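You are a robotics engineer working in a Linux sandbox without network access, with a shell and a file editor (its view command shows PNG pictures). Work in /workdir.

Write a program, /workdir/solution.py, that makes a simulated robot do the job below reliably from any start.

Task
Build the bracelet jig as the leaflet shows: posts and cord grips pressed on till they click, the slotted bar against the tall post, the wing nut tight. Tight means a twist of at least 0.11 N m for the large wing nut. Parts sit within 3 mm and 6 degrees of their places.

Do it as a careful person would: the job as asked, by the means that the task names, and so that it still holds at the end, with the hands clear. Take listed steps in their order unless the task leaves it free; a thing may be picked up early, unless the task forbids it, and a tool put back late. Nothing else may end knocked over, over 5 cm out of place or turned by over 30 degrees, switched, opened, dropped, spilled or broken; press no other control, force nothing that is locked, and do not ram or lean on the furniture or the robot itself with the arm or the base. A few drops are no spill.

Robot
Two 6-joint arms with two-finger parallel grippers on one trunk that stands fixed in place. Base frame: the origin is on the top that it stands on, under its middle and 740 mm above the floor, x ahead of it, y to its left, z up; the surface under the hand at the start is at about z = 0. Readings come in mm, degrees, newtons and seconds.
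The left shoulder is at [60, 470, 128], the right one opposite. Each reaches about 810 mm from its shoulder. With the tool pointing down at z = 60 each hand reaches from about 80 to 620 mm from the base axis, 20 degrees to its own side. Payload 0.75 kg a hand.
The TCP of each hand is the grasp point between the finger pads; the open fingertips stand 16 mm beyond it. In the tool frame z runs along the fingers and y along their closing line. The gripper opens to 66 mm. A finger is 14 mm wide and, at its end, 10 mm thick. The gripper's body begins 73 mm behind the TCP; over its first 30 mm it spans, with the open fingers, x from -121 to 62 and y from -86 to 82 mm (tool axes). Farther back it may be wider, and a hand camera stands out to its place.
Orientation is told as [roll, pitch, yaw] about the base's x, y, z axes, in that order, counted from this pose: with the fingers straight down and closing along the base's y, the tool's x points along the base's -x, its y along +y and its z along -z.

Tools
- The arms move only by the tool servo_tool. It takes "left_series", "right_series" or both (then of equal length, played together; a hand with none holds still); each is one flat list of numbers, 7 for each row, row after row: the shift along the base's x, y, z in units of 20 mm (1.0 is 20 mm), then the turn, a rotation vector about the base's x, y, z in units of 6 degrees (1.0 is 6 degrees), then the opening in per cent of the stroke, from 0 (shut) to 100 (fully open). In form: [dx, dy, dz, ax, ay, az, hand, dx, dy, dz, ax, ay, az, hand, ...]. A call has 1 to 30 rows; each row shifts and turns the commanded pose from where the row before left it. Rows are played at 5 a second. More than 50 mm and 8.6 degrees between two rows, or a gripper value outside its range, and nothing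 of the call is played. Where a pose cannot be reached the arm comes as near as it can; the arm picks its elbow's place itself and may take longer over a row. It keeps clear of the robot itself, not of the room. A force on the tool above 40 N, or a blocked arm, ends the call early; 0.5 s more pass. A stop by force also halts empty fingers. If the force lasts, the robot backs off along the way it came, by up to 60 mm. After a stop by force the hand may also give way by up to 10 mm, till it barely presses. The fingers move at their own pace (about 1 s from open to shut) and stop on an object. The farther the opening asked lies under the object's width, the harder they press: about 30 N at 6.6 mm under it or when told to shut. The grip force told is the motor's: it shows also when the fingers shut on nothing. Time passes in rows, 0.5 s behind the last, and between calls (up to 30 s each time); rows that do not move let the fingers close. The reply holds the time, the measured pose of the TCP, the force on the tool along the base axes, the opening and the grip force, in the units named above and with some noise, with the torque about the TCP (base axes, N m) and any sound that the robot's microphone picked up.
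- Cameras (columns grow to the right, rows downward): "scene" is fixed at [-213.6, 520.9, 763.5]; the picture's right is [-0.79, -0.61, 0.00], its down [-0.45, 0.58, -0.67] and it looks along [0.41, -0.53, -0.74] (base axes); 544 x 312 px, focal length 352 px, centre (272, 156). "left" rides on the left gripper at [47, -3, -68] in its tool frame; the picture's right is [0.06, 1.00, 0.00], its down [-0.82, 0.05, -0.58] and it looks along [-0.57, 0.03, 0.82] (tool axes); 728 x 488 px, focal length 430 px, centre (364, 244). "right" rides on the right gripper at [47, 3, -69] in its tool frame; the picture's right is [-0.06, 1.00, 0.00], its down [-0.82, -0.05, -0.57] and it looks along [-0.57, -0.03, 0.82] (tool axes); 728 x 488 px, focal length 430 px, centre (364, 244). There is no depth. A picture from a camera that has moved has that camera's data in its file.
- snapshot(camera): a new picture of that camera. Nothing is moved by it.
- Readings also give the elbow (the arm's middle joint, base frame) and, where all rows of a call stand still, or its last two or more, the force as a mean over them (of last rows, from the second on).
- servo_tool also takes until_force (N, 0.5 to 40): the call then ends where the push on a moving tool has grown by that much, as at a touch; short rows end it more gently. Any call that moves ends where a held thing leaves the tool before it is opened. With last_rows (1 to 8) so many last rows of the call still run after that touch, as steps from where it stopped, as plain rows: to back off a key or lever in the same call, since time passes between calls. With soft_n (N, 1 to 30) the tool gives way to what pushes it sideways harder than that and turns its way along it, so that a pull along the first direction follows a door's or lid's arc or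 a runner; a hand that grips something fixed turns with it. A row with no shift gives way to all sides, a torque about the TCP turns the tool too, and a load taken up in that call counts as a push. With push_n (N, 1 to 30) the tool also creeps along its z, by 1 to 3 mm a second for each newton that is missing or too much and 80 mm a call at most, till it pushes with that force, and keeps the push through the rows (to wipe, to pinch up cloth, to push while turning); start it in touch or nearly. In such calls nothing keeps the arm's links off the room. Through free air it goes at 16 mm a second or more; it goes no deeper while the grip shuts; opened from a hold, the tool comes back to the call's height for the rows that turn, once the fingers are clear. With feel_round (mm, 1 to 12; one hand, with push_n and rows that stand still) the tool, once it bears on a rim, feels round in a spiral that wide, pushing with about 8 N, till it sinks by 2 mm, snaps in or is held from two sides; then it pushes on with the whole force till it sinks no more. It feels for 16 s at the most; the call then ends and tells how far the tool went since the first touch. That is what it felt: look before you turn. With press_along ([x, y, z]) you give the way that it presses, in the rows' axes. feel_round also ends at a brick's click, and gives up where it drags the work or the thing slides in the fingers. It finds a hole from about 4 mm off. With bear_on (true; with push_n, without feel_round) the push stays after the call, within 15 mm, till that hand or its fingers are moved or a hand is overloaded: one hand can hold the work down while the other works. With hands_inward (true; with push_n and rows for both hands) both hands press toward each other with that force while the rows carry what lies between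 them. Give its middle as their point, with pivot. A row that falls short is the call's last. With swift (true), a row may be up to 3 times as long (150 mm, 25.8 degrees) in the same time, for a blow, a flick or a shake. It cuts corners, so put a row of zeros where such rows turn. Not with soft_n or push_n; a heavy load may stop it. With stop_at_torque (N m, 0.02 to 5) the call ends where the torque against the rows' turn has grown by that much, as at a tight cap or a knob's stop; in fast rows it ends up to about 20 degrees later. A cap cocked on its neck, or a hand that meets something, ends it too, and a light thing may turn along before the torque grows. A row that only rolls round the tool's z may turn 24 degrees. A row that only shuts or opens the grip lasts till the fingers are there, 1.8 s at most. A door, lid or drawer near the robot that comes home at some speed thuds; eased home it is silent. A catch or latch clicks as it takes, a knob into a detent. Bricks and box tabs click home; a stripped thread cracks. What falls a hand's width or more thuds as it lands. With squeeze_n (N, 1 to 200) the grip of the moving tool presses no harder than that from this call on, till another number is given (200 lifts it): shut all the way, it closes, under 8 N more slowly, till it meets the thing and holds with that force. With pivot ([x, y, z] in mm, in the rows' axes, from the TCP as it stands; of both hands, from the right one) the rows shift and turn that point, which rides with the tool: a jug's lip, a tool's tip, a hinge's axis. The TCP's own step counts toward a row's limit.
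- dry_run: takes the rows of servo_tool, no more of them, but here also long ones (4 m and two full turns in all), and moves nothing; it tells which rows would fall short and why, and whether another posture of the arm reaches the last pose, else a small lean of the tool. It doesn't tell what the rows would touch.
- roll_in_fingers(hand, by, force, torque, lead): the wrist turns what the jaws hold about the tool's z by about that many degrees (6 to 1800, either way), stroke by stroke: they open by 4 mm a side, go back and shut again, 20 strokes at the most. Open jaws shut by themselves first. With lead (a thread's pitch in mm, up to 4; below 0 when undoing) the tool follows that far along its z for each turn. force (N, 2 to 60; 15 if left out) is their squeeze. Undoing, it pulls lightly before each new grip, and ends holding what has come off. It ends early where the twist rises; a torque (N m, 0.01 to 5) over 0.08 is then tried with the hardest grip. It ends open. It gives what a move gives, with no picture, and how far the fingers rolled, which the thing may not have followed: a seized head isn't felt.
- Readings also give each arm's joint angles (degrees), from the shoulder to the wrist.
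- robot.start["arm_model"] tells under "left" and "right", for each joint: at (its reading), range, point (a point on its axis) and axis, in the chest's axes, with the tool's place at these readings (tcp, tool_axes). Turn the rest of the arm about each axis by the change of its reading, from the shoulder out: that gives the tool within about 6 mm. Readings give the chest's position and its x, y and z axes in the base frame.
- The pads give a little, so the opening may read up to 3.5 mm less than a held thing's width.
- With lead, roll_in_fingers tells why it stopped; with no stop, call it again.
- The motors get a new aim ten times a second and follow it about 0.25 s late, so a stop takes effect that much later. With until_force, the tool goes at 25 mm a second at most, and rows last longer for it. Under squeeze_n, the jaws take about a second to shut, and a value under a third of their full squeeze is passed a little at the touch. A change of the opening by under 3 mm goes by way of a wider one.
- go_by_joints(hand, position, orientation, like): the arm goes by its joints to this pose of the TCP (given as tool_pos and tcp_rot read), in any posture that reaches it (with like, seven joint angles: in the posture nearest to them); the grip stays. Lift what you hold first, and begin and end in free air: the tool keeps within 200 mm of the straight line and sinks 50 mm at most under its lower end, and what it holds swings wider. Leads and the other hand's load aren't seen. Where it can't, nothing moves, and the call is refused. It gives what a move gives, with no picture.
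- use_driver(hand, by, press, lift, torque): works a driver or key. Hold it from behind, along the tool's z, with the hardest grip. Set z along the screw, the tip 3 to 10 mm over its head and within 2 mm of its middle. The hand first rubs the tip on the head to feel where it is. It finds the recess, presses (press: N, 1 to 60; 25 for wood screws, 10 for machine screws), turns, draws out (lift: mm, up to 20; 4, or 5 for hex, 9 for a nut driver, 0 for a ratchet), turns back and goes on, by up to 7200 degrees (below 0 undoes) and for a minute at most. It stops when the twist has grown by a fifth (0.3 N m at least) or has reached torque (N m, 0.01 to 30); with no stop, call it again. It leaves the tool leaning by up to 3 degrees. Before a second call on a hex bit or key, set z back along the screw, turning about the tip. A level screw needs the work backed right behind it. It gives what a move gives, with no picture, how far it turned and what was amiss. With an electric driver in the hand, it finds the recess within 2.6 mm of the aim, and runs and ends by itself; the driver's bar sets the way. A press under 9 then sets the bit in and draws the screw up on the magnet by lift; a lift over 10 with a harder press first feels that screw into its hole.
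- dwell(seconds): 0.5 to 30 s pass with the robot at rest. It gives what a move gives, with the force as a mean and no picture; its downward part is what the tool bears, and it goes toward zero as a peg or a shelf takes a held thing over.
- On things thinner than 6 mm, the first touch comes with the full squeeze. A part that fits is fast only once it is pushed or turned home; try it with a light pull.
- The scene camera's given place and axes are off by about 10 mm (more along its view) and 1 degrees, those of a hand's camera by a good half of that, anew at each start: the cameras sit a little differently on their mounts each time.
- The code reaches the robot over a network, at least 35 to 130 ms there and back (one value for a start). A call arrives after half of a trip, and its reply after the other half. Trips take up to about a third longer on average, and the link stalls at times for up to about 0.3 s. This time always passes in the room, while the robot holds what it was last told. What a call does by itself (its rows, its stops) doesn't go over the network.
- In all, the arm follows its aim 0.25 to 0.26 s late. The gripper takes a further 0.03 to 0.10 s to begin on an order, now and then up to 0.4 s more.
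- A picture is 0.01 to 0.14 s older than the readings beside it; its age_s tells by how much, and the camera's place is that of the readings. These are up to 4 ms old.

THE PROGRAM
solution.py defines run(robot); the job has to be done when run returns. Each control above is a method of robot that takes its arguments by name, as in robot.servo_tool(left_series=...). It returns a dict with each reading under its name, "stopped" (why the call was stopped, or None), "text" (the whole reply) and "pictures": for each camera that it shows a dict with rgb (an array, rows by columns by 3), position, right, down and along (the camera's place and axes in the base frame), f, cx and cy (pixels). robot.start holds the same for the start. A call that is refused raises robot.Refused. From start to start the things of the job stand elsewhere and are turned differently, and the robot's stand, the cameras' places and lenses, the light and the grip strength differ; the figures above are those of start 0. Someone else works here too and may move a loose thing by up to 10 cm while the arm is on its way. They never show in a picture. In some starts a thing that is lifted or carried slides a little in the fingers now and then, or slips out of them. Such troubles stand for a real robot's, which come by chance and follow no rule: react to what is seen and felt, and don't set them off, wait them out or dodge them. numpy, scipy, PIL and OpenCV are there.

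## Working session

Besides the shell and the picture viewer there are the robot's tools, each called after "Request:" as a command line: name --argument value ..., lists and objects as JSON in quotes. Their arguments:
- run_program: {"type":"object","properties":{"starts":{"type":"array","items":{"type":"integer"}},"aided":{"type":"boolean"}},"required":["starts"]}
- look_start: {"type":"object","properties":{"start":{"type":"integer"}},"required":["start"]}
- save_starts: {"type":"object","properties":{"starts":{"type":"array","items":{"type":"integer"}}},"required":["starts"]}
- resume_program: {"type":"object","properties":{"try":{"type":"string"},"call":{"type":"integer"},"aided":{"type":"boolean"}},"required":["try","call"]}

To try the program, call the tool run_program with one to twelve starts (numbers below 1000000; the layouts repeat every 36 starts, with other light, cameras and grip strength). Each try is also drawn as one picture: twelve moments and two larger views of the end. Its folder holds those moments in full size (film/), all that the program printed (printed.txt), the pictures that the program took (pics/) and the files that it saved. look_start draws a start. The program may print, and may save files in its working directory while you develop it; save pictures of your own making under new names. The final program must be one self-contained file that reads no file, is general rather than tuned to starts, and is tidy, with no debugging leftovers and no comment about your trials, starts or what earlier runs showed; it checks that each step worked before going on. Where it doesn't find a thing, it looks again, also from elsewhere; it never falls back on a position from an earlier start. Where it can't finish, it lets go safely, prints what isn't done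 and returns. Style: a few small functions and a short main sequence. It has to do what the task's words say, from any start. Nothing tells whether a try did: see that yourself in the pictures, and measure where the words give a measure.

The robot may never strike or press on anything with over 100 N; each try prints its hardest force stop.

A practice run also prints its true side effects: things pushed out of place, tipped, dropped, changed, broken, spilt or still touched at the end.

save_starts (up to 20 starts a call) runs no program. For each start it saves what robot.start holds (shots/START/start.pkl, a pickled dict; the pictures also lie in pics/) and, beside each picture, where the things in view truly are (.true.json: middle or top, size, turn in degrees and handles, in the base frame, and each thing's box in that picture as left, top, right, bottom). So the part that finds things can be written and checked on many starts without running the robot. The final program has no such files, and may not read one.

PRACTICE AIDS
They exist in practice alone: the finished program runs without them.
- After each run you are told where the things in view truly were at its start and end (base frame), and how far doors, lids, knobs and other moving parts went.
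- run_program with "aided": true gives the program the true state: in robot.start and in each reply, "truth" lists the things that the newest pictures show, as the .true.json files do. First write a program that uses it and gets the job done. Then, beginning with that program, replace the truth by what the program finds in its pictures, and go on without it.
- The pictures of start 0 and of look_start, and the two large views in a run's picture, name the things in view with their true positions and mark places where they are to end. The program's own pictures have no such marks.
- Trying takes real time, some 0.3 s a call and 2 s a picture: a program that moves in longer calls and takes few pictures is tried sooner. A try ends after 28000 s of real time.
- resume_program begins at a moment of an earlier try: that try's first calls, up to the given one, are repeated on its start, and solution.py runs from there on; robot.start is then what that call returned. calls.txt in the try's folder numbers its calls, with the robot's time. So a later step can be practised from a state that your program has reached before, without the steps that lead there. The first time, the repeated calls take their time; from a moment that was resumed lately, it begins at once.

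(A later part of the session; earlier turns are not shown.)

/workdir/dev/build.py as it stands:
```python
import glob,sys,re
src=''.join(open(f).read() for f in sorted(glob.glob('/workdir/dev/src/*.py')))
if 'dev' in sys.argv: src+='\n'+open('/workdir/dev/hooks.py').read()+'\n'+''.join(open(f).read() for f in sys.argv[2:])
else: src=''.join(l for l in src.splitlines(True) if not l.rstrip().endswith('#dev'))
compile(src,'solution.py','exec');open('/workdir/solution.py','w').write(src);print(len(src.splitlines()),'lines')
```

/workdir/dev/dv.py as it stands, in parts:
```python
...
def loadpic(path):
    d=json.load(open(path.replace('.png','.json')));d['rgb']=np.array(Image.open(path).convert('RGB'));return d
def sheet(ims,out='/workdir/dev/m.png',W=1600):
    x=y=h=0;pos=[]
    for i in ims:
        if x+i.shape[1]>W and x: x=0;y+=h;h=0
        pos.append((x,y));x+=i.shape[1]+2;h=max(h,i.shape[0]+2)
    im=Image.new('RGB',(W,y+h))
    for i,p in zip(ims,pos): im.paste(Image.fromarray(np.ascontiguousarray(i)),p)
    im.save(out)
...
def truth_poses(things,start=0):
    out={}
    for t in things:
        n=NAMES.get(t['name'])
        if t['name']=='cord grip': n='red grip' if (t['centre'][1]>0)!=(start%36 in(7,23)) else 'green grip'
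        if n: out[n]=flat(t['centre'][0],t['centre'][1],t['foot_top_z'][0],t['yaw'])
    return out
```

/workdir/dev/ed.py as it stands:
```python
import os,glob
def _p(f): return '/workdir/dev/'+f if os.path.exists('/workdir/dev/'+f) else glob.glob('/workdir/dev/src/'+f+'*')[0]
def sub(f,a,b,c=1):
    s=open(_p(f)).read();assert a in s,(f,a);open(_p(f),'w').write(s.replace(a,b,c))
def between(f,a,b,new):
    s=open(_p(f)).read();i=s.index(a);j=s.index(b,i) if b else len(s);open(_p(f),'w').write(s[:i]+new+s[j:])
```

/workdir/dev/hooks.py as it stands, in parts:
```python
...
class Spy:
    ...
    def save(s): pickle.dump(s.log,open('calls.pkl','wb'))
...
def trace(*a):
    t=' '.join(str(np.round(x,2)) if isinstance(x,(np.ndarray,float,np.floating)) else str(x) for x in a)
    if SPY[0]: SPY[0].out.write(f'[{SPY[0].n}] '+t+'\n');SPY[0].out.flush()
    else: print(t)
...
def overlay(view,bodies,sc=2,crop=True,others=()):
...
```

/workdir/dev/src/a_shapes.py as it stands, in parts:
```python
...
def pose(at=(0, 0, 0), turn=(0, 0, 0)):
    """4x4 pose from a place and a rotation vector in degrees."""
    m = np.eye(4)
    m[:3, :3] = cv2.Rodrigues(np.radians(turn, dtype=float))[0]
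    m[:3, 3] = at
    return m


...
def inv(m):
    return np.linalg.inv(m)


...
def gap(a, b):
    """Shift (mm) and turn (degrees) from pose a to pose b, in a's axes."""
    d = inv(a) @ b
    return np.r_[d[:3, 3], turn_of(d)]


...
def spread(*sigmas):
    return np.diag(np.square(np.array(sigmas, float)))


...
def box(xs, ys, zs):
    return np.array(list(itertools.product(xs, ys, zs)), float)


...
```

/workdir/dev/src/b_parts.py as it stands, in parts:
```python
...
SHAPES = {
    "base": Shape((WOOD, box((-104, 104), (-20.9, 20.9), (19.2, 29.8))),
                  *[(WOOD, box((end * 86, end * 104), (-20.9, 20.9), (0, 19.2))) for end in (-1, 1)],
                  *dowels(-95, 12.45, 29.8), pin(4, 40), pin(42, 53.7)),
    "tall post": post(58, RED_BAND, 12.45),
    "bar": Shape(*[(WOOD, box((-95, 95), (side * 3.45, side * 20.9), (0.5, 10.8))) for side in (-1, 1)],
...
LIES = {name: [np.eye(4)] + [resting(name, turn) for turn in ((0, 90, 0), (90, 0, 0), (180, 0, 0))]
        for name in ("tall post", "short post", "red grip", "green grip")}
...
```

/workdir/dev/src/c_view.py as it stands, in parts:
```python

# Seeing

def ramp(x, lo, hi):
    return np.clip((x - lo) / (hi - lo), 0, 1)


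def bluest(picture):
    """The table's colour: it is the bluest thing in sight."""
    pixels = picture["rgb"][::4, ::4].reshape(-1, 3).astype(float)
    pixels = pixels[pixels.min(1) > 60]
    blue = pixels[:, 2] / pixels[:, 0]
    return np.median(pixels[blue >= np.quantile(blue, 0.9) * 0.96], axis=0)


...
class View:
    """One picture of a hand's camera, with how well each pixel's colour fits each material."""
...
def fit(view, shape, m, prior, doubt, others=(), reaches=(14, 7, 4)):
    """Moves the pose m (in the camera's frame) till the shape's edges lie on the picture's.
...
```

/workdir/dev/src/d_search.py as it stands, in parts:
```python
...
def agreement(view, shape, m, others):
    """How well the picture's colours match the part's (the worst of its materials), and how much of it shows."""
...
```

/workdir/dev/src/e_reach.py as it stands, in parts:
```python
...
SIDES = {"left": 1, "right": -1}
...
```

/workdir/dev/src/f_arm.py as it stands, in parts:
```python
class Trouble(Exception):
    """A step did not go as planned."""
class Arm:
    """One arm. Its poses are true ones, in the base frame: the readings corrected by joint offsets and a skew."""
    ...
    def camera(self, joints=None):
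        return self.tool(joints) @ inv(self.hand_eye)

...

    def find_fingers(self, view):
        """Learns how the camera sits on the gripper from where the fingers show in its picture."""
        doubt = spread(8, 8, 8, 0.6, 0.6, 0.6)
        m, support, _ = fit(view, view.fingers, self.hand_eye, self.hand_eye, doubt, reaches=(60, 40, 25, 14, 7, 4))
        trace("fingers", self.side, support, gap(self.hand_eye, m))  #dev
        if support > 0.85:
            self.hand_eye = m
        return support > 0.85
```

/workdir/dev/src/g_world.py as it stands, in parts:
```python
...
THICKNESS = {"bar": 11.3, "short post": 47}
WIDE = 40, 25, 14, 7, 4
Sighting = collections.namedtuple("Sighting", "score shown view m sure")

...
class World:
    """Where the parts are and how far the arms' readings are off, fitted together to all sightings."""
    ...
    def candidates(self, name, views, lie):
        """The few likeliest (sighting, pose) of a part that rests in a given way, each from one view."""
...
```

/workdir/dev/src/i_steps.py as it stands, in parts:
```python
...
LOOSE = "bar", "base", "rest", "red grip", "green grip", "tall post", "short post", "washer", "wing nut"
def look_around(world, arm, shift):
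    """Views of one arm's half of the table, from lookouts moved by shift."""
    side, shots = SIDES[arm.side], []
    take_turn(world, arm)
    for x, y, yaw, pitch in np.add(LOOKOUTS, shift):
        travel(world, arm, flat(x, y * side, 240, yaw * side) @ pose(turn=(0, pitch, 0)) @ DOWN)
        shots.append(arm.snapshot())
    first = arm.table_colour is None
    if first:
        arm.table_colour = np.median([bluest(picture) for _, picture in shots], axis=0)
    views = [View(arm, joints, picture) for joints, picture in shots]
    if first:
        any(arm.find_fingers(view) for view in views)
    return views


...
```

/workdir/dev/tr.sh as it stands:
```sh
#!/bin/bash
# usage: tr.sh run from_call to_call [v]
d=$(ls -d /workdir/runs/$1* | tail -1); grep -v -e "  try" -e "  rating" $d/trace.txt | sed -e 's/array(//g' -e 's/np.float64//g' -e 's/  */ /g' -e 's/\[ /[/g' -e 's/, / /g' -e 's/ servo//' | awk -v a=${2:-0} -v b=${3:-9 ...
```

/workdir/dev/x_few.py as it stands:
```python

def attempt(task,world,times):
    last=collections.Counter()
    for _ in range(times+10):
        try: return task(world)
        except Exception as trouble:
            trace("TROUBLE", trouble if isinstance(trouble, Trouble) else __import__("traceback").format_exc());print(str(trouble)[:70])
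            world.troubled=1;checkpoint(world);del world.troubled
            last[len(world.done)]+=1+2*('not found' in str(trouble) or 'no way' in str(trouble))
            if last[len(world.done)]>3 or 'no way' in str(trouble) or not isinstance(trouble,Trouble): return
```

View /workdir/dev/m.png

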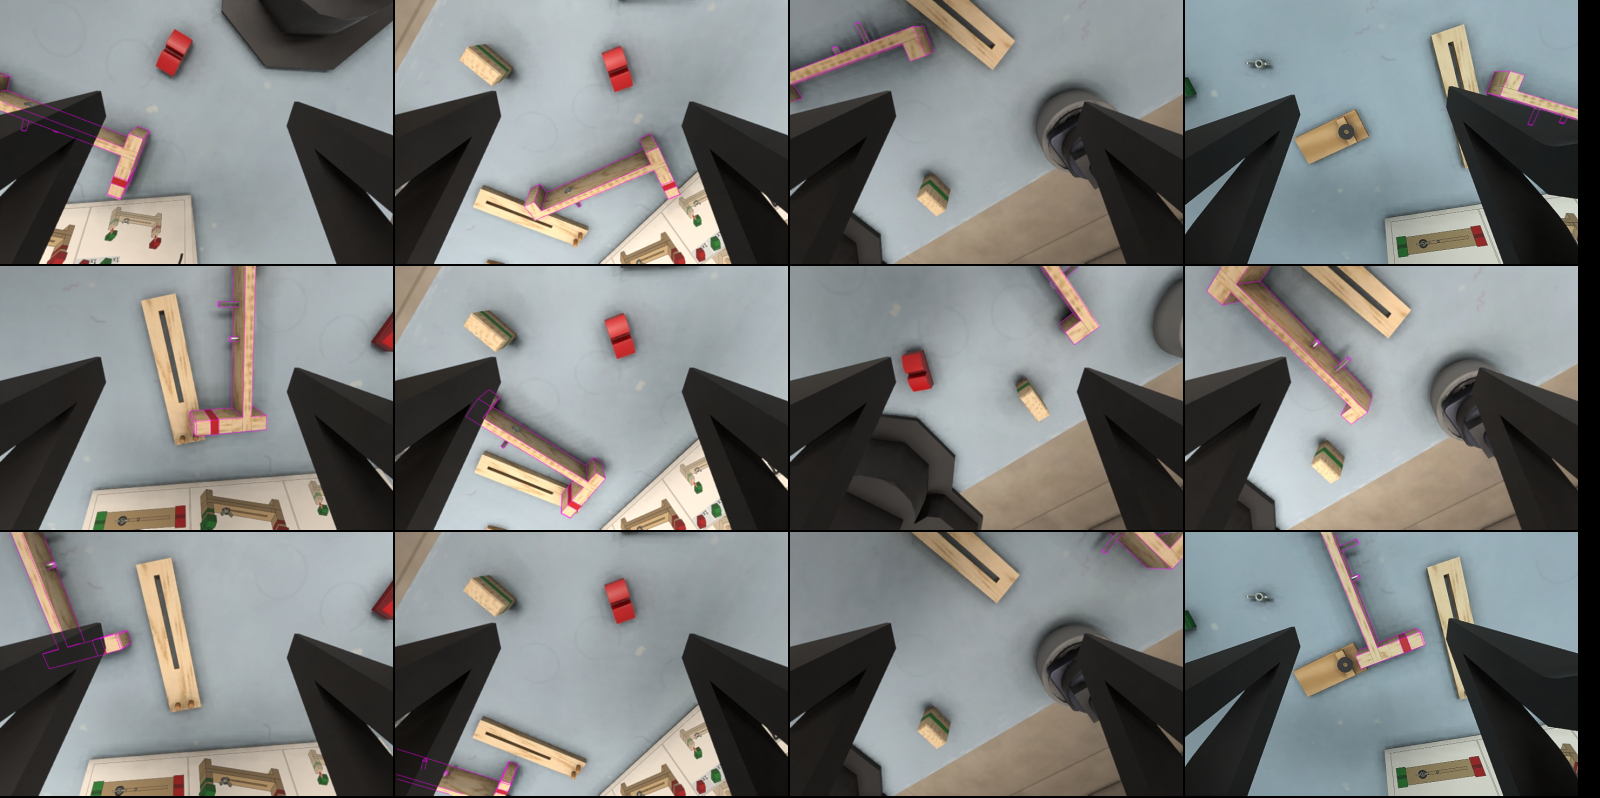

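```bash
cd /workdir/dev; cat > oo.py <<'E'
import sys,glob
from PIL import Image,ImageDraw
d=sorted(glob.glob('/workdir/runs/'+sys.argv[1]+'*'))[-1];sc=float(sys.argv[2]);ims=[]
for n in sys.argv[3:]:
    im=Image.open(f'{d}/o{int(n):03d}.jpg').convert('RGB');im=im.resize((int(728*sc),int(488*sc)),Image.LANCZOS);ImageDraw.Draw(im).text((3,3),n,fill=(255,0,255));ims.append(im)
w,h=ims[0].size;c=min(1600//w,len(ims));o=Image.new('RGB',(c*w,h*((len(ims)+c-1)//c)))
for k,im in enumerate(ims): o.paste(im,(k%c*w,k//c*h))
o.save('m.png')
E
python3 oo.py 078_start342 0.72 71 73 82 149 151 118; grep -E "fingers|CHECKPOINT" ../runs/078_start342/trace.txt | cut -c1-220 | head -8; W=150 ./tr.sh 078_start342 28 66 | grep -E "found|look|truth"
```

```text
[14] fingers left 0.47 [-7.52  9.6   6.53  0.02 -0.11 -0.11]
[14] fingers left 0.54 [  5.04  -0.74 -19.57  -0.01  -0.23   0.2 ]
[14] fingers left 0.52 [-5.79  8.07  2.75  0.25  0.06 -0.19]
[14] fingers left 0.36 [-5.86  8.08  2.7   0.23  0.   -0.27]
[14] fingers left 0.54 [-8.    9.91  7.69  0.02 -0.07 -0.18]
[28] fingers right 0.98 [-3.03  3.2  -3.14 -0.29 -1.22 -0.52]
[28] CHECKPOINT [-0.  -1.3 -0.6  2.   2.3  2.5  0.3 -1.  -0.   1.6  0.7  0.1] [-0.5  0.2 -0.6  2.8  0.2  1.7 -0.1 -0.2 -0.1 -0.2 -0.4  0.1]
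[34] CHECKPOINT [-0.  -1.3 -0.6  2.   2.3  2.4  0.3 -1.  -0.   1.6  0.7  0.1] [-0.6  0.2 -0.5  3.   0.2  1.6 -0.  -0.1 -0.  -0.2 -0.4  0.1]
[28] found bar [202.69 161.45 -0.01 -78.25 0.04] 0.97
[28] found base [89.19 56.16 0. -89.17 0.01] 0.92
[28] found rest [180.69 -41.55 0. 94.01 0.02] 0.97
[28] found red grip [154.73 349.06 -0. 15.11 0. ] 0.88
[28] found green grip [95.12 -259.64 -0.01 102.72 0.01] 0.94
[28] found tall post [56.77 -89.03 -0. 87.69 0.04] 0.94
[28] found short post [6.43 181.29 0.01 144.11 0.01] 0.83
[28] found washer [178.5 -16.65 15.7 87.02 0. ] 0.97
[28] found wing nut [333.04 -180.75 -0.01 44.48 0. ] 0.86
[34] look base ([0.46 0.63]) [-34.52 29.12 2.67 -0.28 -0.02 0.29]))
[34] truth ruledjigba:[106,147,27]y-89t0z[0,54]
[65] found base [102.59 151.97 0. -88.72 0. ] 0.79
```

View /workdir/dev/m.png

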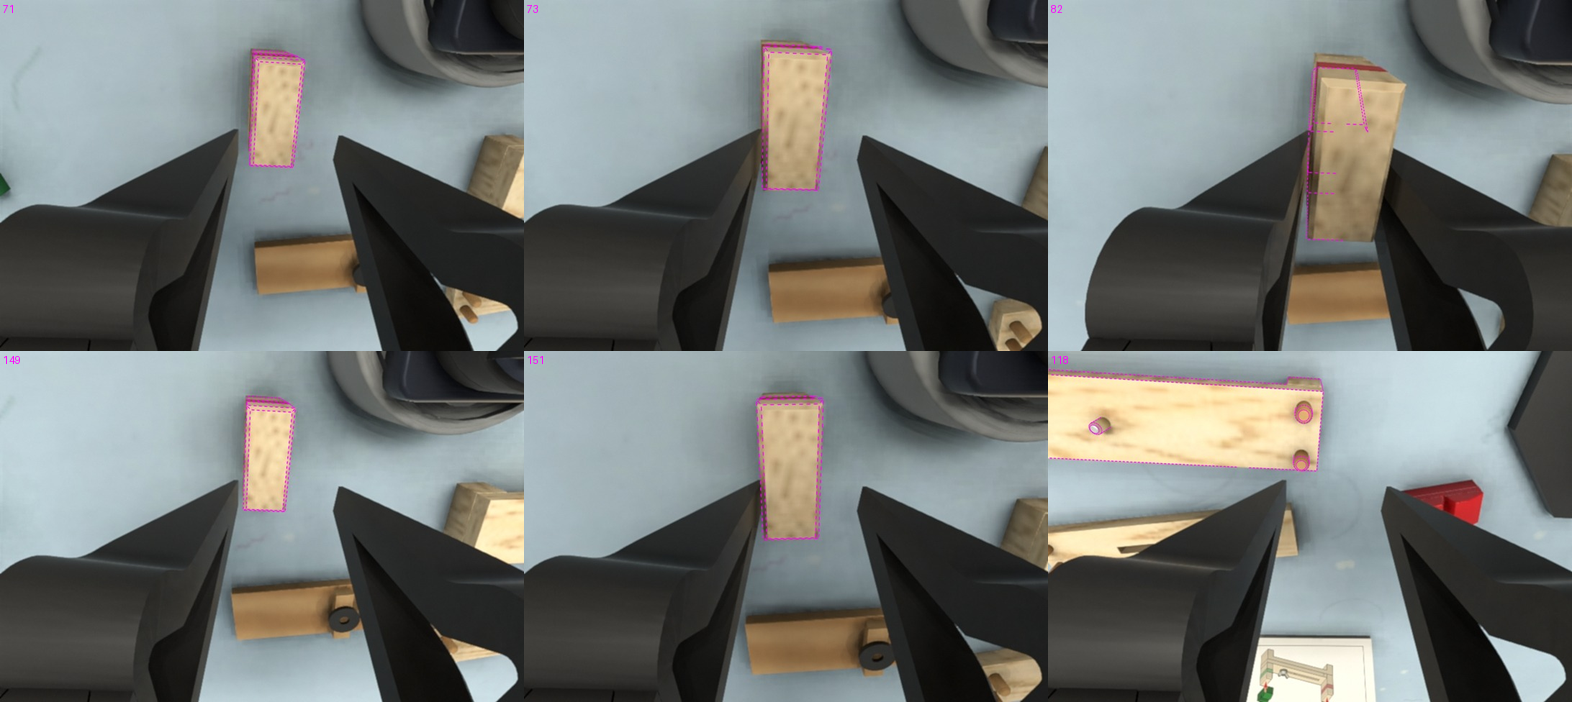

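```bash
cd /workdir/dev; cat > t_fi.py <<'E'
exec(open('/workdir/dev/dv.py').read())
class R: pass
r=R();r.start=pickle.load(open('/workdir/shots/342/start.pkl','rb'));a=Arm(r,'left')
P=[loadpic(f) for f in sorted(glob.glob('/workdir/runs/078_start342/pics/*left.png'))[1:6]]
a.table_colour=np.median([bluest(p) for p in P],axis=0);ims=[]
for p in P[:3]:
    v=View(a,a.joints,p);doubt=spread(8,8,8,.6,.6,.6);res=[]
    for x,y,z in box((-12,0,12),(-12,0,12),(0,)):
        m,s,_=fit(v,v.fingers,pose((x,y,z))@a.hand_eye,a.hand_eye,doubt,reaches=(60,40,25,14,7,4));res.append((s,m))
    print([round(s,2) for s,_ in res]);s,m=max(res,key=lambda r:r[0]);print(s,gap(a.hand_eye,m))
    ims.append(overlay(v,[(v.fingers,m),(v.fingers,a.hand_eye)],1,False))
sheet(ims[:2])
E
grep -h "fingers" ../runs/0[5-7]*/trace.txt | awk '{print $4}' | sort -n | head -12 | tr '\n' ' '; grep -h "fingers" ../runs/0[5-7]*/trace.txt | wc -l; ls ../shots | wc -l
```

```text
base fingers fingers fingers fingers tall wing 0.16 0.23 0.36 0.47 0.52 253
37
```

Request:
save_starts --starts '[342]'

```text
shots/342: start.pkl, pics/000_scene.true.json, pics/000_right.true.json, pics/000_left.true.json
```

```bash
cd /workdir/dev; python3 t_fi.py
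```

```text
[0.48, 0.21, 0.17, 0.35, 0.47, 0.96, 0.34, 0.96, 0.96]
0.9625386678282207 [-8.53 10.83  9.14  0.27 -0.07  0.45]
[0.5, 0.52, 0.36, 0.48, 0.54, 0.98, 0.33, 0.98, 0.98]
0.9827969295150963 [-8.51 10.81  9.02  0.22 -0.14  0.4 ]
[0.21, 0.21, 0.17, 0.33, 0.52, 0.97, 0.23, 0.97, 0.97]
0.9748364607979055 [-8.5  10.82  9.09  0.28 -0.14  0.44]
```

View /workdir/dev/m.png

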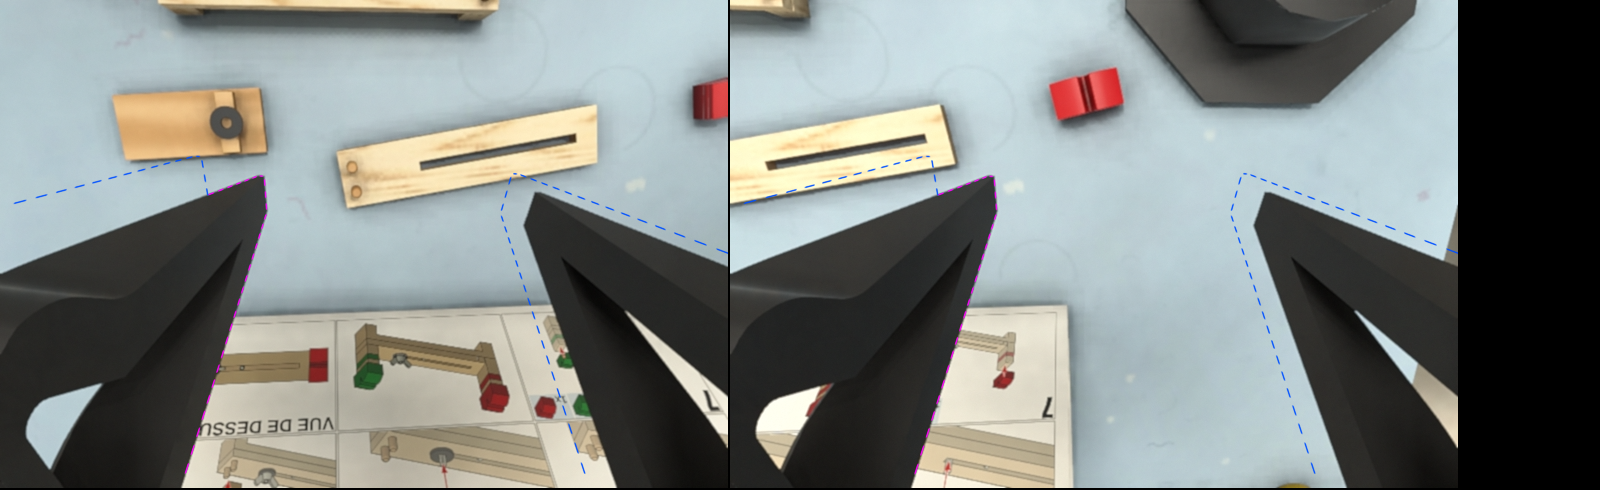

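```bash
cd /workdir/dev; python3 - <<'E'
from ed import *
s=open('src/f_arm.py').read();i=s.index('    def find_fingers')
s=s[:i]+'''    def find_fingers(self, views):
        """Learns how the camera sits on the gripper from where the fingers show in its pictures."""
        doubt, tries = spread(8, 8, 8, 0.6, 0.6, 0.6), []
        for view in views:
            tries += [fit(view, view.fingers, pose(shift) @ self.hand_eye, self.hand_eye, doubt, (), (60, *WIDE))
                      for shift in box(*[(0, -13, 13)] * 3)]
            m, support, _ = max(tries, key=lambda t: t[1])
            if support > 0.9:
                break
        trace("fingers", self.side, support, gap(self.hand_eye, m), len(tries))  #dev
        if support < 0.7:
            self.table_colour = None
            raise Trouble(f"the {self.side} camera does not show the fingers")
        self.hand_eye = m
'''
open('src/f_arm.py','w').write(s)
sub('i_','        any(arm.find_fingers(view) for view in views)\n','        arm.find_fingers(views)\n')
sub('g_','WIDE = 40, 25, 14, 7, 4\n','')
sub('c_','''# Seeing

''','''# Seeing

WIDE = 40, 25, 14, 7, 4


''')
E
cat > t_starts.py <<'E'
exec(open('/workdir/dev/dv.py').read())
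from multiprocessing import Pool
class R: pass
def one(n):
    global trace
    out=[];trace=lambda *a:out.append(a)
    r=R();r.start=pickle.load(open(f'/workdir/shots/{n}/start.pkl','rb'));arms=[Arm(r,s) for s in SIDES];w=World(arms);V=[];t=time.time()
    for a in arms:
        p=r.start['pictures'][a.side];a.table_colour=bluest(p);v=View(a,a.joints,p);V.append(v)
        try: a.find_fingers([v])
        except Trouble: pass
    res=[(o[1],o[2],o[3],a.table_colour) for o,a in zip(out,arms)]
    return n,res,time.time()-t
if __name__=='__main__':
    ns=[int(x) for x in os.listdir('/workdir/shots')]
    with Pool(4) as p: A=p.map(one,ns)
    pickle.dump(A,open('fi.pkl','wb'))
    S=np.array([[r[1],*r[2]] for _,res,_ in A for r in res]);print(len(S),'support',np.percentile(S[:,0],[0,2,10,50]),'sd',S[:,1:].std(0),'max',np.abs(S[:,1:]).max(0),'time',np.mean([a[2] for a in A]))
    for n,res,_ in A:
        for r in res:
            if r[1]<.9 or np.linalg.norm(r[2][:3])>14: print(n,r[0],round(r[1],2),r[2],r[3])
E
nproc; python3 t_starts.py
```

```text
2
76 support [0.96 0.97 0.98 0.99] sd [4.98 4.07 6.4  0.4  0.37 0.42] max [14.54 10.82 15.5   0.98  1.45  1.09] time 3.7177976056149133
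17 right 0.99 [  6.38   3.19 -13.15  -0.47  -0.72  -0.7 ] [129. 153. 170.]
7 right 0.96 [-14.54  -1.56  12.91  -0.52  -0.46  -0.12] [231. 254. 254.]
342 left 0.98 [-8.52 10.82  9.12  0.21 -0.09  0.41] [181. 200. 205.]
15 left 0.97 [-8.77  8.57 15.3   0.02 -0.44 -0.13] [167. 185. 194.]
28 right 0.99 [-11.14  -2.61  15.5   -0.24  -1.08   0.22] [153. 165. 172.]
```

Request:
save_starts --starts '[1001,1002,1003,1004,1005,1006,1007,1008,1009,1010,1011,1012,1013,1014,1015,1016,1017,1018,1019,1020]'

```text
shots/1001: start.pkl, pics/000_scene.true.json, pics/000_right.true.json, pics/000_left.true.json
shots/1002: start.pkl, pics/000_scene.true.json, pics/000_right.true.json, pics/000_left.true.json
shots/1003: start.pkl, pics/000_scene.true.json, pics/000_right.true.json, pics/000_left.true.json
shots/1004: start.pkl, pics/000_scene.true.json, pics/000_right.true.json, pics/000_left.true.json
shots/1005: start.pkl, pics/000_scene.true.json, pics/000_right.true.json, pics/000_left.true.json
shots/1006: start.pkl, pics/000_scene.true.json, pics/000_right.true.json, pics/000_left.true.json
shots/1007: start.pkl, pics/000_scene.true.json, pics/000_right.true.json, pics/000_left.true.json
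shots/1008: start.pkl, pics/000_scene.true.json, pics/000_right.true.json, pics/000_left.true.json
shots/1009: start.pkl, pics/000_scene.true.json, pics/000_right.true.json, pics/000_left.true.json
shots/1010: start.pkl, pics/000_scene.true.json, pics/000_right.true.json, pics/000_left.true.json
shots/1011: start.pkl, pics/000_scene.true.json, pics/000_right.true.json, pics/000_left.true.json
shots/1012: start.pkl, pics/000_scene.true.json, pics/000_right.true.json, pics/000_left.true.json
shots/1013: start.pkl, pics/000_scene.true.json, pics/000_right.true.json, pics/000_left.true.json
shots/1014: start.pkl, pics/000_scene.true.json, pics/000_right.true.json, pics/000_left.true.json
shots/1015: start.pkl, pics/000_scene.true.json, pics/000_right.true.json, pics/000_left.true.json
shots/1016: start.pkl, pics/000_scene.true.json, pics/000_right.true.json, pics/000_left.true.json
shots/1017: start.pkl, pics/000_scene.true.json, pics/000_right.true.json, pics/000_left.true.json
shots/1018: start.pkl, pics/000_scene.true.json, pics/000_right.true.json, pics/000_left.true.json
shots/1019: start.pkl, pics/000_scene.true.json, pics/000_right.true.json, pics/000_left.true.json
shots/1020: start.pkl, pics/000_scene.true.json, pics/000_right.true.json, pics/000_left.true.json
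```

Request:
save_starts --starts '[1021,1022,1023,1024,1025,1026,1027,1028,1029,1030,1031,1032,1033,1034,1035,1036,1037,1038,1039,1040]'

```text
shots/1021: start.pkl, pics/000_scene.true.json, pics/000_right.true.json, pics/000_left.true.json
shots/1022: start.pkl, pics/000_scene.true.json, pics/000_right.true.json, pics/000_left.true.json
shots/1023: start.pkl, pics/000_scene.true.json, pics/000_right.true.json, pics/000_left.true.json
shots/1024: start.pkl, pics/000_scene.true.json, pics/000_right.true.json, pics/000_left.true.json
shots/1025: start.pkl, pics/000_scene.true.json, pics/000_right.true.json, pics/000_left.true.json
shots/1026: start.pkl, pics/000_scene.true.json, pics/000_right.true.json, pics/000_left.true.json
shots/1027: start.pkl, pics/000_scene.true.json, pics/000_right.true.json, pics/000_left.true.json
shots/1028: start.pkl, pics/000_scene.true.json, pics/000_right.true.json, pics/000_left.true.json
shots/1029: start.pkl, pics/000_scene.true.json, pics/000_right.true.json, pics/000_left.true.json
shots/1030: start.pkl, pics/000_scene.true.json, pics/000_right.true.json, pics/000_left.true.json
shots/1031: start.pkl, pics/000_scene.true.json, pics/000_right.true.json, pics/000_left.true.json
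shots/1032: start.pkl, pics/000_scene.true.json, pics/000_right.true.json, pics/000_left.true.json
shots/1033: start.pkl, pics/000_scene.true.json, pics/000_right.true.json, pics/000_left.true.json
shots/1034: start.pkl, pics/000_scene.true.json, pics/000_right.true.json, pics/000_left.true.json
shots/1035: start.pkl, pics/000_scene.true.json, pics/000_right.true.json, pics/000_left.true.json
shots/1036: start.pkl, pics/000_scene.true.json, pics/000_right.true.json, pics/000_left.true.json
shots/1037: start.pkl, pics/000_scene.true.json, pics/000_right.true.json, pics/000_left.true.json
shots/1038: start.pkl, pics/000_scene.true.json, pics/000_right.true.json, pics/000_left.true.json
shots/1039: start.pkl, pics/000_scene.true.json, pics/000_right.true.json, pics/000_left.true.json
shots/1040: start.pkl, pics/000_scene.true.json, pics/000_right.true.json, pics/000_left.true.json
```

Request:
save_starts --starts '[1041,1042,1043,1044,1045,1046,1047,1048,1049,1050,1051,1052,1053,1054,1055,1056,1057,1058,1059,1060]'

```text
shots/1041: start.pkl, pics/000_scene.true.json, pics/000_right.true.json, pics/000_left.true.json
shots/1042: start.pkl, pics/000_scene.true.json, pics/000_right.true.json, pics/000_left.true.json
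shots/1043: start.pkl, pics/000_scene.true.json, pics/000_right.true.json, pics/000_left.true.json
shots/1044: start.pkl, pics/000_scene.true.json, pics/000_right.true.json, pics/000_left.true.json
shots/1045: start.pkl, pics/000_scene.true.json, pics/000_right.true.json, pics/000_left.true.json
shots/1046: start.pkl, pics/000_scene.true.json, pics/000_right.true.json, pics/000_left.true.json
shots/1047: start.pkl, pics/000_scene.true.json, pics/000_right.true.json, pics/000_left.true.json
shots/1048: start.pkl, pics/000_scene.true.json, pics/000_right.true.json, pics/000_left.true.json
shots/1049: start.pkl, pics/000_scene.true.json, pics/000_right.true.json, pics/000_left.true.json
shots/1050: start.pkl, pics/000_scene.true.json, pics/000_right.true.json, pics/000_left.true.json
shots/1051: start.pkl, pics/000_scene.true.json, pics/000_right.true.json, pics/000_left.true.json
shots/1052: start.pkl, pics/000_scene.true.json, pics/000_right.true.json, pics/000_left.true.json
shots/1053: start.pkl, pics/000_scene.true.json, pics/000_right.true.json, pics/000_left.true.json
shots/1054: start.pkl, pics/000_scene.true.json, pics/000_right.true.json, pics/000_left.true.json
shots/1055: start.pkl, pics/000_scene.true.json, pics/000_right.true.json, pics/000_left.true.json
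shots/1056: start.pkl, pics/000_scene.true.json, pics/000_right.true.json, pics/000_left.true.json
shots/1057: start.pkl, pics/000_scene.true.json, pics/000_right.true.json, pics/000_left.true.json
shots/1058: start.pkl, pics/000_scene.true.json, pics/000_right.true.json, pics/000_left.true.json
shots/1059: start.pkl, pics/000_scene.true.json, pics/000_right.true.json, pics/000_left.true.json
shots/1060: start.pkl, pics/000_scene.true.json, pics/000_right.true.json, pics/000_left.true.json
```

Request:
save_starts --starts '[1061,1062,1063,1064,1065,1066,1067,1068,1069,1070,1071,1072,1073,1074,1075,1076,1077,1078,1079,1080]'

```text
shots/1061: start.pkl, pics/000_scene.true.json, pics/000_right.true.json, pics/000_left.true.json
shots/1062: start.pkl, pics/000_scene.true.json, pics/000_right.true.json, pics/000_left.true.json
shots/1063: start.pkl, pics/000_scene.true.json, pics/000_right.true.json, pics/000_left.true.json
shots/1064: start.pkl, pics/000_scene.true.json, pics/000_right.true.json, pics/000_left.true.json
shots/1065: start.pkl, pics/000_scene.true.json, pics/000_right.true.json, pics/000_left.true.json
shots/1066: start.pkl, pics/000_scene.true.json, pics/000_right.true.json, pics/000_left.true.json
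shots/1067: start.pkl, pics/000_scene.true.json, pics/000_right.true.json, pics/000_left.true.json
shots/1068: start.pkl, pics/000_scene.true.json, pics/000_right.true.json, pics/000_left.true.json
shots/1069: start.pkl, pics/000_scene.true.json, pics/000_right.true.json, pics/000_left.true.json
shots/1070: start.pkl, pics/000_scene.true.json, pics/000_right.true.json, pics/000_left.true.json
shots/1071: start.pkl, pics/000_scene.true.json, pics/000_right.true.json, pics/000_left.true.json
shots/1072: start.pkl, pics/000_scene.true.json, pics/000_right.true.json, pics/000_left.true.json
shots/1073: start.pkl, pics/000_scene.true.json, pics/000_right.true.json, pics/000_left.true.json
shots/1074: start.pkl, pics/000_scene.true.json, pics/000_right.true.json, pics/000_left.true.json
shots/1075: start.pkl, pics/000_scene.true.json, pics/000_right.true.json, pics/000_left.true.json
shots/1076: start.pkl, pics/000_scene.true.json, pics/000_right.true.json, pics/000_left.true.json
shots/1077: start.pkl, pics/000_scene.true.json, pics/000_right.true.json, pics/000_left.true.json
shots/1078: start.pkl, pics/000_scene.true.json, pics/000_right.true.json, pics/000_left.true.json
shots/1079: start.pkl, pics/000_scene.true.json, pics/000_right.true.json, pics/000_left.true.json
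shots/1080: start.pkl, pics/000_scene.true.json, pics/000_right.true.json, pics/000_left.true.json
```

```bash
cd /workdir/dev; python3 - <<'E'
s=open('t_starts.py').read()
s=s.replace("    return n,res,time.time()-t","""    P=[]
    for a,v in zip(arms,V):
        T=json.load(open(f'/workdir/shots/{n}/pics/000_{a.side}.true.json'));T=T if isinstance(T,list) else T.get('things',T.get('truth'))
        T=truth_poses(T,n)
        for k,m in T.items():
            if k in('leaflet',): continue
            if agreement(v,SHAPES[k],inv(v.camera())@m,[(v.fingers,a.hand_eye)])[1]<.9: continue
            c=w.candidates(k,[v],LIES[k][0]);c=[(s,p) for s,p in c if np.linalg.norm((p-m)[:2,3])<45]
            P.append((k,a.side,max([s.score for s,_ in c],default=0),c[0][0].shown if c else 0))
    return n,res,time.time()-t,P""").replace('Pool(4)','Pool(2)').replace('for _,res,_ in A','for _,res,_,_ in A').replace('for n,res,_ in A','for n,res,_,_ in A').replace('>14:','>19:')
s=s.replace("ns=[int(x) for x in os.listdir('/workdir/shots')]","ns=[int(x) for x in os.listdir('/workdir/shots') if int(x)>1000]")
s+="""    for k in LOOSE:
        x=[(round(p[2],2),a[0],p[1][0]) for a in A for p in a[3] if p[0]==k]
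        print(k,len(x),np.median([y[0] for y in x]) if x else '',sorted(x)[:6])
"""
open('t_starts.py','w').write(s)
E
time python3 t_starts.py
```

```text
160 support [0.94 0.95 0.97 0.99] sd [5.03 3.55 5.9  0.39 0.3  0.39] max [13.97 10.34 14.85  1.21  1.27  1.09] time 1.6384116679430007
bar 2 0.96 [(0.96, 1003, 'l'), (0.96, 1075, 'l')]
base 0  []
rest 2 0.97 [(0.96, 1008, 'r'), (0.98, 1044, 'r')]
red grip 0  []
green grip 0  []
tall post 0  []
short post 0  []
washer 3 0.98 [(0.98, 1008, 'r'), (0.98, 1044, 'r'), (0.98, 1063, 'r')]
wing nut 22 0.91 [(0, 1073, 'r'), (0.75, 1001, 'r'), (0.85, 1018, 'r'), (0.85, 1078, 'r'), (0.86, 1066, 'l'), (0.87, 1049, 'r')]
real	1m10.168s
user	2m5.673s
sys	0m4.969s
```

```bash
cd /workdir/dev; python3 - <<'E'
import pickle,numpy as np,cv2
A=pickle.load(open('fi.pkl','rb'));R=[]
for n,res,_,_ in A:
    st=pickle.load(open(f'/workdir/shots/{n}/start.pkl','rb'))
    for r in res:
        c=r[3];im=st['pictures'][r[0]]['rgb'].astype(np.float32).mean(2)
        g=np.abs(np.diff(im,axis=1));sharp=np.sort(g.ravel())[-300:].mean()/c.mean()
        hp=im-cv2.GaussianBlur(im,(0,0),1.2);noise=np.median(np.abs(hp[im>c.mean()*.8]))/c.mean()*100
        R.append((n,r[0][0],c.mean(),c[2]/c[0],c[1]/c[0],sharp,noise,np.linalg.norm(r[2][:3]),st['pictures'][r[0]]['f']))
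for k,name in enumerate(['bright','b/r','g/r','sharp','noise','offset','f'],2):
    s=sorted(R,key=lambda r:r[k]);f=lambda r:f'{r[0]}{r[1]}:{r[k]:.2f}'
    print(name,*map(f,s[:4]),'| med',round(s[80][k],2),'|',*map(f,s[-4:]))
E
W=170 ./tr.sh 078_start338 352 365 v | cut -c1-250
```

```text
bright 1032r:121.67 1072r:128.33 1004r:129.00 1052l:133.67 | med 174.33 | 1067r:227.00 1009l:231.67 1056r:238.33 1024r:254.33
b/r 1031r:0.86 1011r:0.99 1004r:1.00 1003l:1.00 | med 1.15 | 1037l:1.33 1044l:1.34 1029r:1.35 1021l:1.37
g/r 1031r:0.96 1011r:1.01 1024r:1.01 1004r:1.02 | med 1.1 | 1021l:1.19 1044l:1.21 1037l:1.22 1029r:1.22
sharp 1015l:0.25 1067l:0.28 1051r:0.32 1045r:0.33 | med 0.6 | 1044l:1.30 1029l:1.34 1064r:1.36 1042l:1.52
noise 1024r:0.17 1009l:0.21 1001l:0.22 1041l:0.22 | med 0.3 | 1014l:0.37 1026l:0.38 1032r:0.39 1052l:0.41
offset 1043r:0.79 1048r:1.14 1021r:1.54 1004l:1.74 | med 7.55 | 1072l:16.78 1018l:17.16 1051l:17.18 1019l:17.45
f 1039l:429.60 1039r:429.60 1009l:429.60 1009r:429.60 | med 429.6 | 1036l:429.60 1036r:429.60 1014l:429.60 1014r:429.60
 #352 r n5 d[0. 0. 0.] -> [105.3 -129.2 66.9] [-0.4 -1.5 61.3] F[0.0 -3.5 19.5] Tz0.28 w10.9 
[352] twists [0. 0. 0.12 0.07 0.06 0.11 0.01 0.05 0.02 0.13 0.15 0.13 0.17 0.21 0.16 0.19 0.2 0.22 0.23 0.3 0.28] 0.27
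 #353 r n7 d[1.1 7.5 14.2] -> [105.5 -129.2 67.1] [-0.5 -1.5 61.5] F[0.4 0.5 -0.8] Tz0.06 w10.9 
 #354 r n5 d[0. -0. 0.] -> [105.5 -129.3 67.1] [-0.5 -1.4 61.5] F[-0.4 0.0 -0.5] Tz-0.02 w16.8 
 #355 r n9 d[0.1 0.9 5.9] -> [106.0 -129.8 67.5] [-0.7 -1.5 61.5] F[0.9 6.0 -3.7] Tz0.0 w16.8 
 #356 r n5 d[0. 0. 0.] -> [105.9 -128.8 69.3] [-0.5 -1.9 61.4] F[0.5 4.3 -3.3] Tz0.04 w48.0 
 #357 r n5 d[0. 0. 0.] -> [105.9 -128.8 69.4] [-0.5 -2.0 61.4] F[-0.2 3.5 -2.6] Tz0.03 w48.0 
 #358 r n7 d[-0.3 -0.4 46.7] -> [105.8 -130.5 112.6] [-0.6 -1.5 61.4] F[1.3 3.5 -4.3] Tz0.04 w48.0 
[358] CHECKPOINT [-1.1 0.7 -0.7 1.8 -0.7 2. -0.1 -0.1 -0. 0.2 -0.4 0.1] [-0.5 0.3 0.1 -0.1 1.3 -1.6 -0.1 -0.1 0. -0.2 -0.6 -0.1]
[358] fetch short post 2.82
[358] option short post right 39 18 170.0 170.0
[358] travel right [28.86 107.64 100.38] 18.0
 #359 r n23 d[-84.2 241.1 2.3] -> [21.2 111.8 101.3] [1.3 -10.4 50.6] F[-2.1 23.2 1.6] Tz-0.05 w33.8 
[360] look short post ([0.87 1. ]) [-0.34 -0.68 0.5  -0.35 -0.04 0.01]))
[360] truth shortjigpo:[34,115,23]y-38t0z[0,47]
[360] side short post 0
 #361 r n6 d[7.6 6.4 -53.4] -> [21.8 112.1 95.6] [1.5 -10.4 50.4] F[-1.8 14.0 -0.5] Tz-0.05 w33.8 right hand out of reach approached as far as the arm can: row 1 (row 1: 
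[361] TROUBLE the right arm was stopped: out of reach
[361] CHECKPOINT [-1.1 0.7 -0.7 1.8 -0.7 2. -0.1 -0.1 -0. 0.2 -0.4 0.1] [-0.5 0.5 -0.1 -0.2 1.4 -1.6 -0.1 -0. -0.1 -0.2 -0.6 -0.1]
 #362 l n5 d[0. -0. -0.] -> [253.2 468.0 245.3] [-1.4 0.6 3.1] F[-0.7 0.4 -1.1] Tz-0.02 w65.8 
 #363 r n7 d[0. 0. 0.] -> [21.9 112.2 96.6] [1.5 -10.5 50.3] F[-0.4 7.3 -1.4] Tz0.03 w33.8 
 #364 r n5 d[0. 0. 0.] -> [22.1 112.4 97.2] [1.5 -10.6 50.4] F[0.4 -6.9 -4.3] Tz0.04 w49.0 
 #365 r n7 d[-0.1 -0.9 37.4] -> [22.7 112.1 144.5] [1.6 -10.8 50.1] F[1.4 -16.7 -4.5] Tz0.03 w49.0 
```

```bash
cd /workdir/dev; grep "#361 " ../runs/078_start338/trace.txt | cut -c120-500; W=140 ./tr.sh 078_start338 362 425 | grep -E "workplace|shift|fetch|option|via"; python3 - <<'E'
from PIL import Image
ims=[Image.open(f'/workdir/shots/{n}/pics/000_{s}.png').convert('RGB').resize((400,268)) for n,s in ((1031,'right'),(1024,'right'),(1011,'right'),(1032,'right'),(1004,'right'),(1015,'left'),(1056,'right'),(1029,'right'))]
o=Image.new('RGB',(1600,536))
for k,i in enumerate(ims): o.paste(i,(k%4*400,k//4*268))
o.save('m.png')
E
```

```text
ght hand out of reach, approached as far as the arm can: row 1 (row 1: the arm would meet the robot's body; short by 27.0 mm and 1.0 degrees)
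[393] workplace 8.6 7.39 977
[393] shift base 71 [210. 30. 0.] -150.0 0.0
[393] option base right 25 42 180.0 179.98
[413] fetch short post 0.6
[413] option short post left 37 18 180.0 179.98
```

View /workdir/dev/m.png

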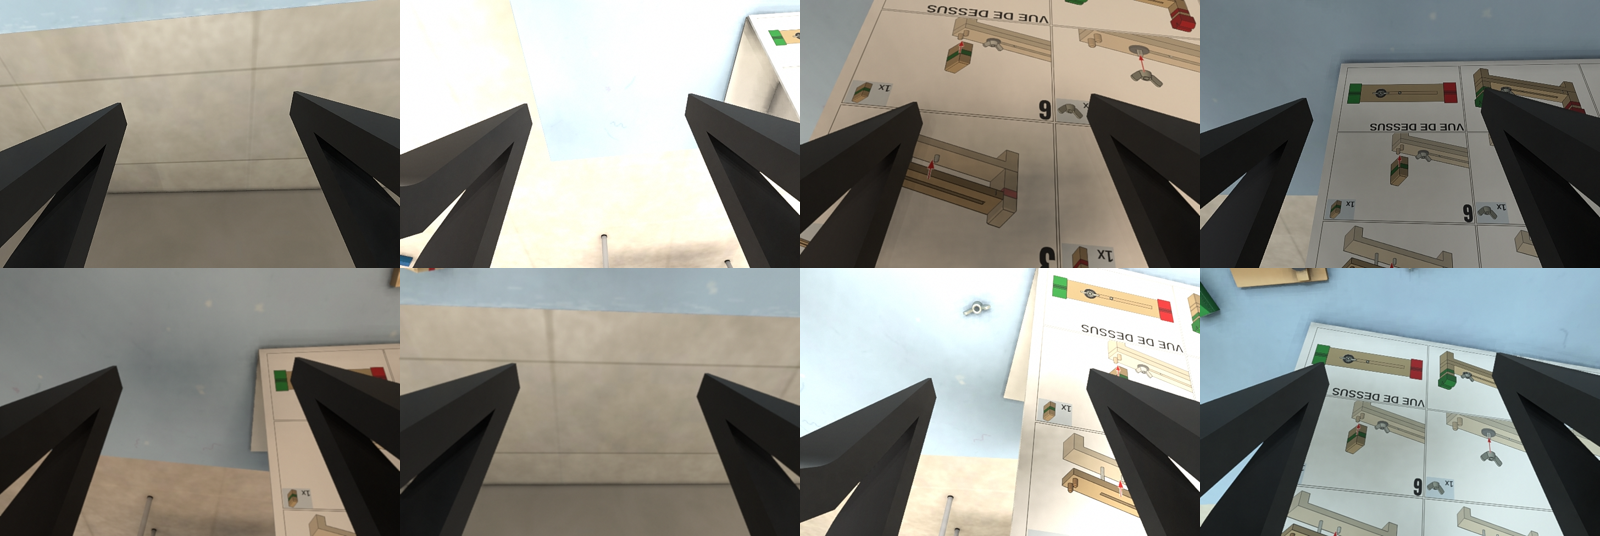

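```bash
cd /workdir/dev; rm -rf old/src_0350; cp -r src old/src_0350; python3 build.py dev x_few.py
```

```text
1822 lines
```

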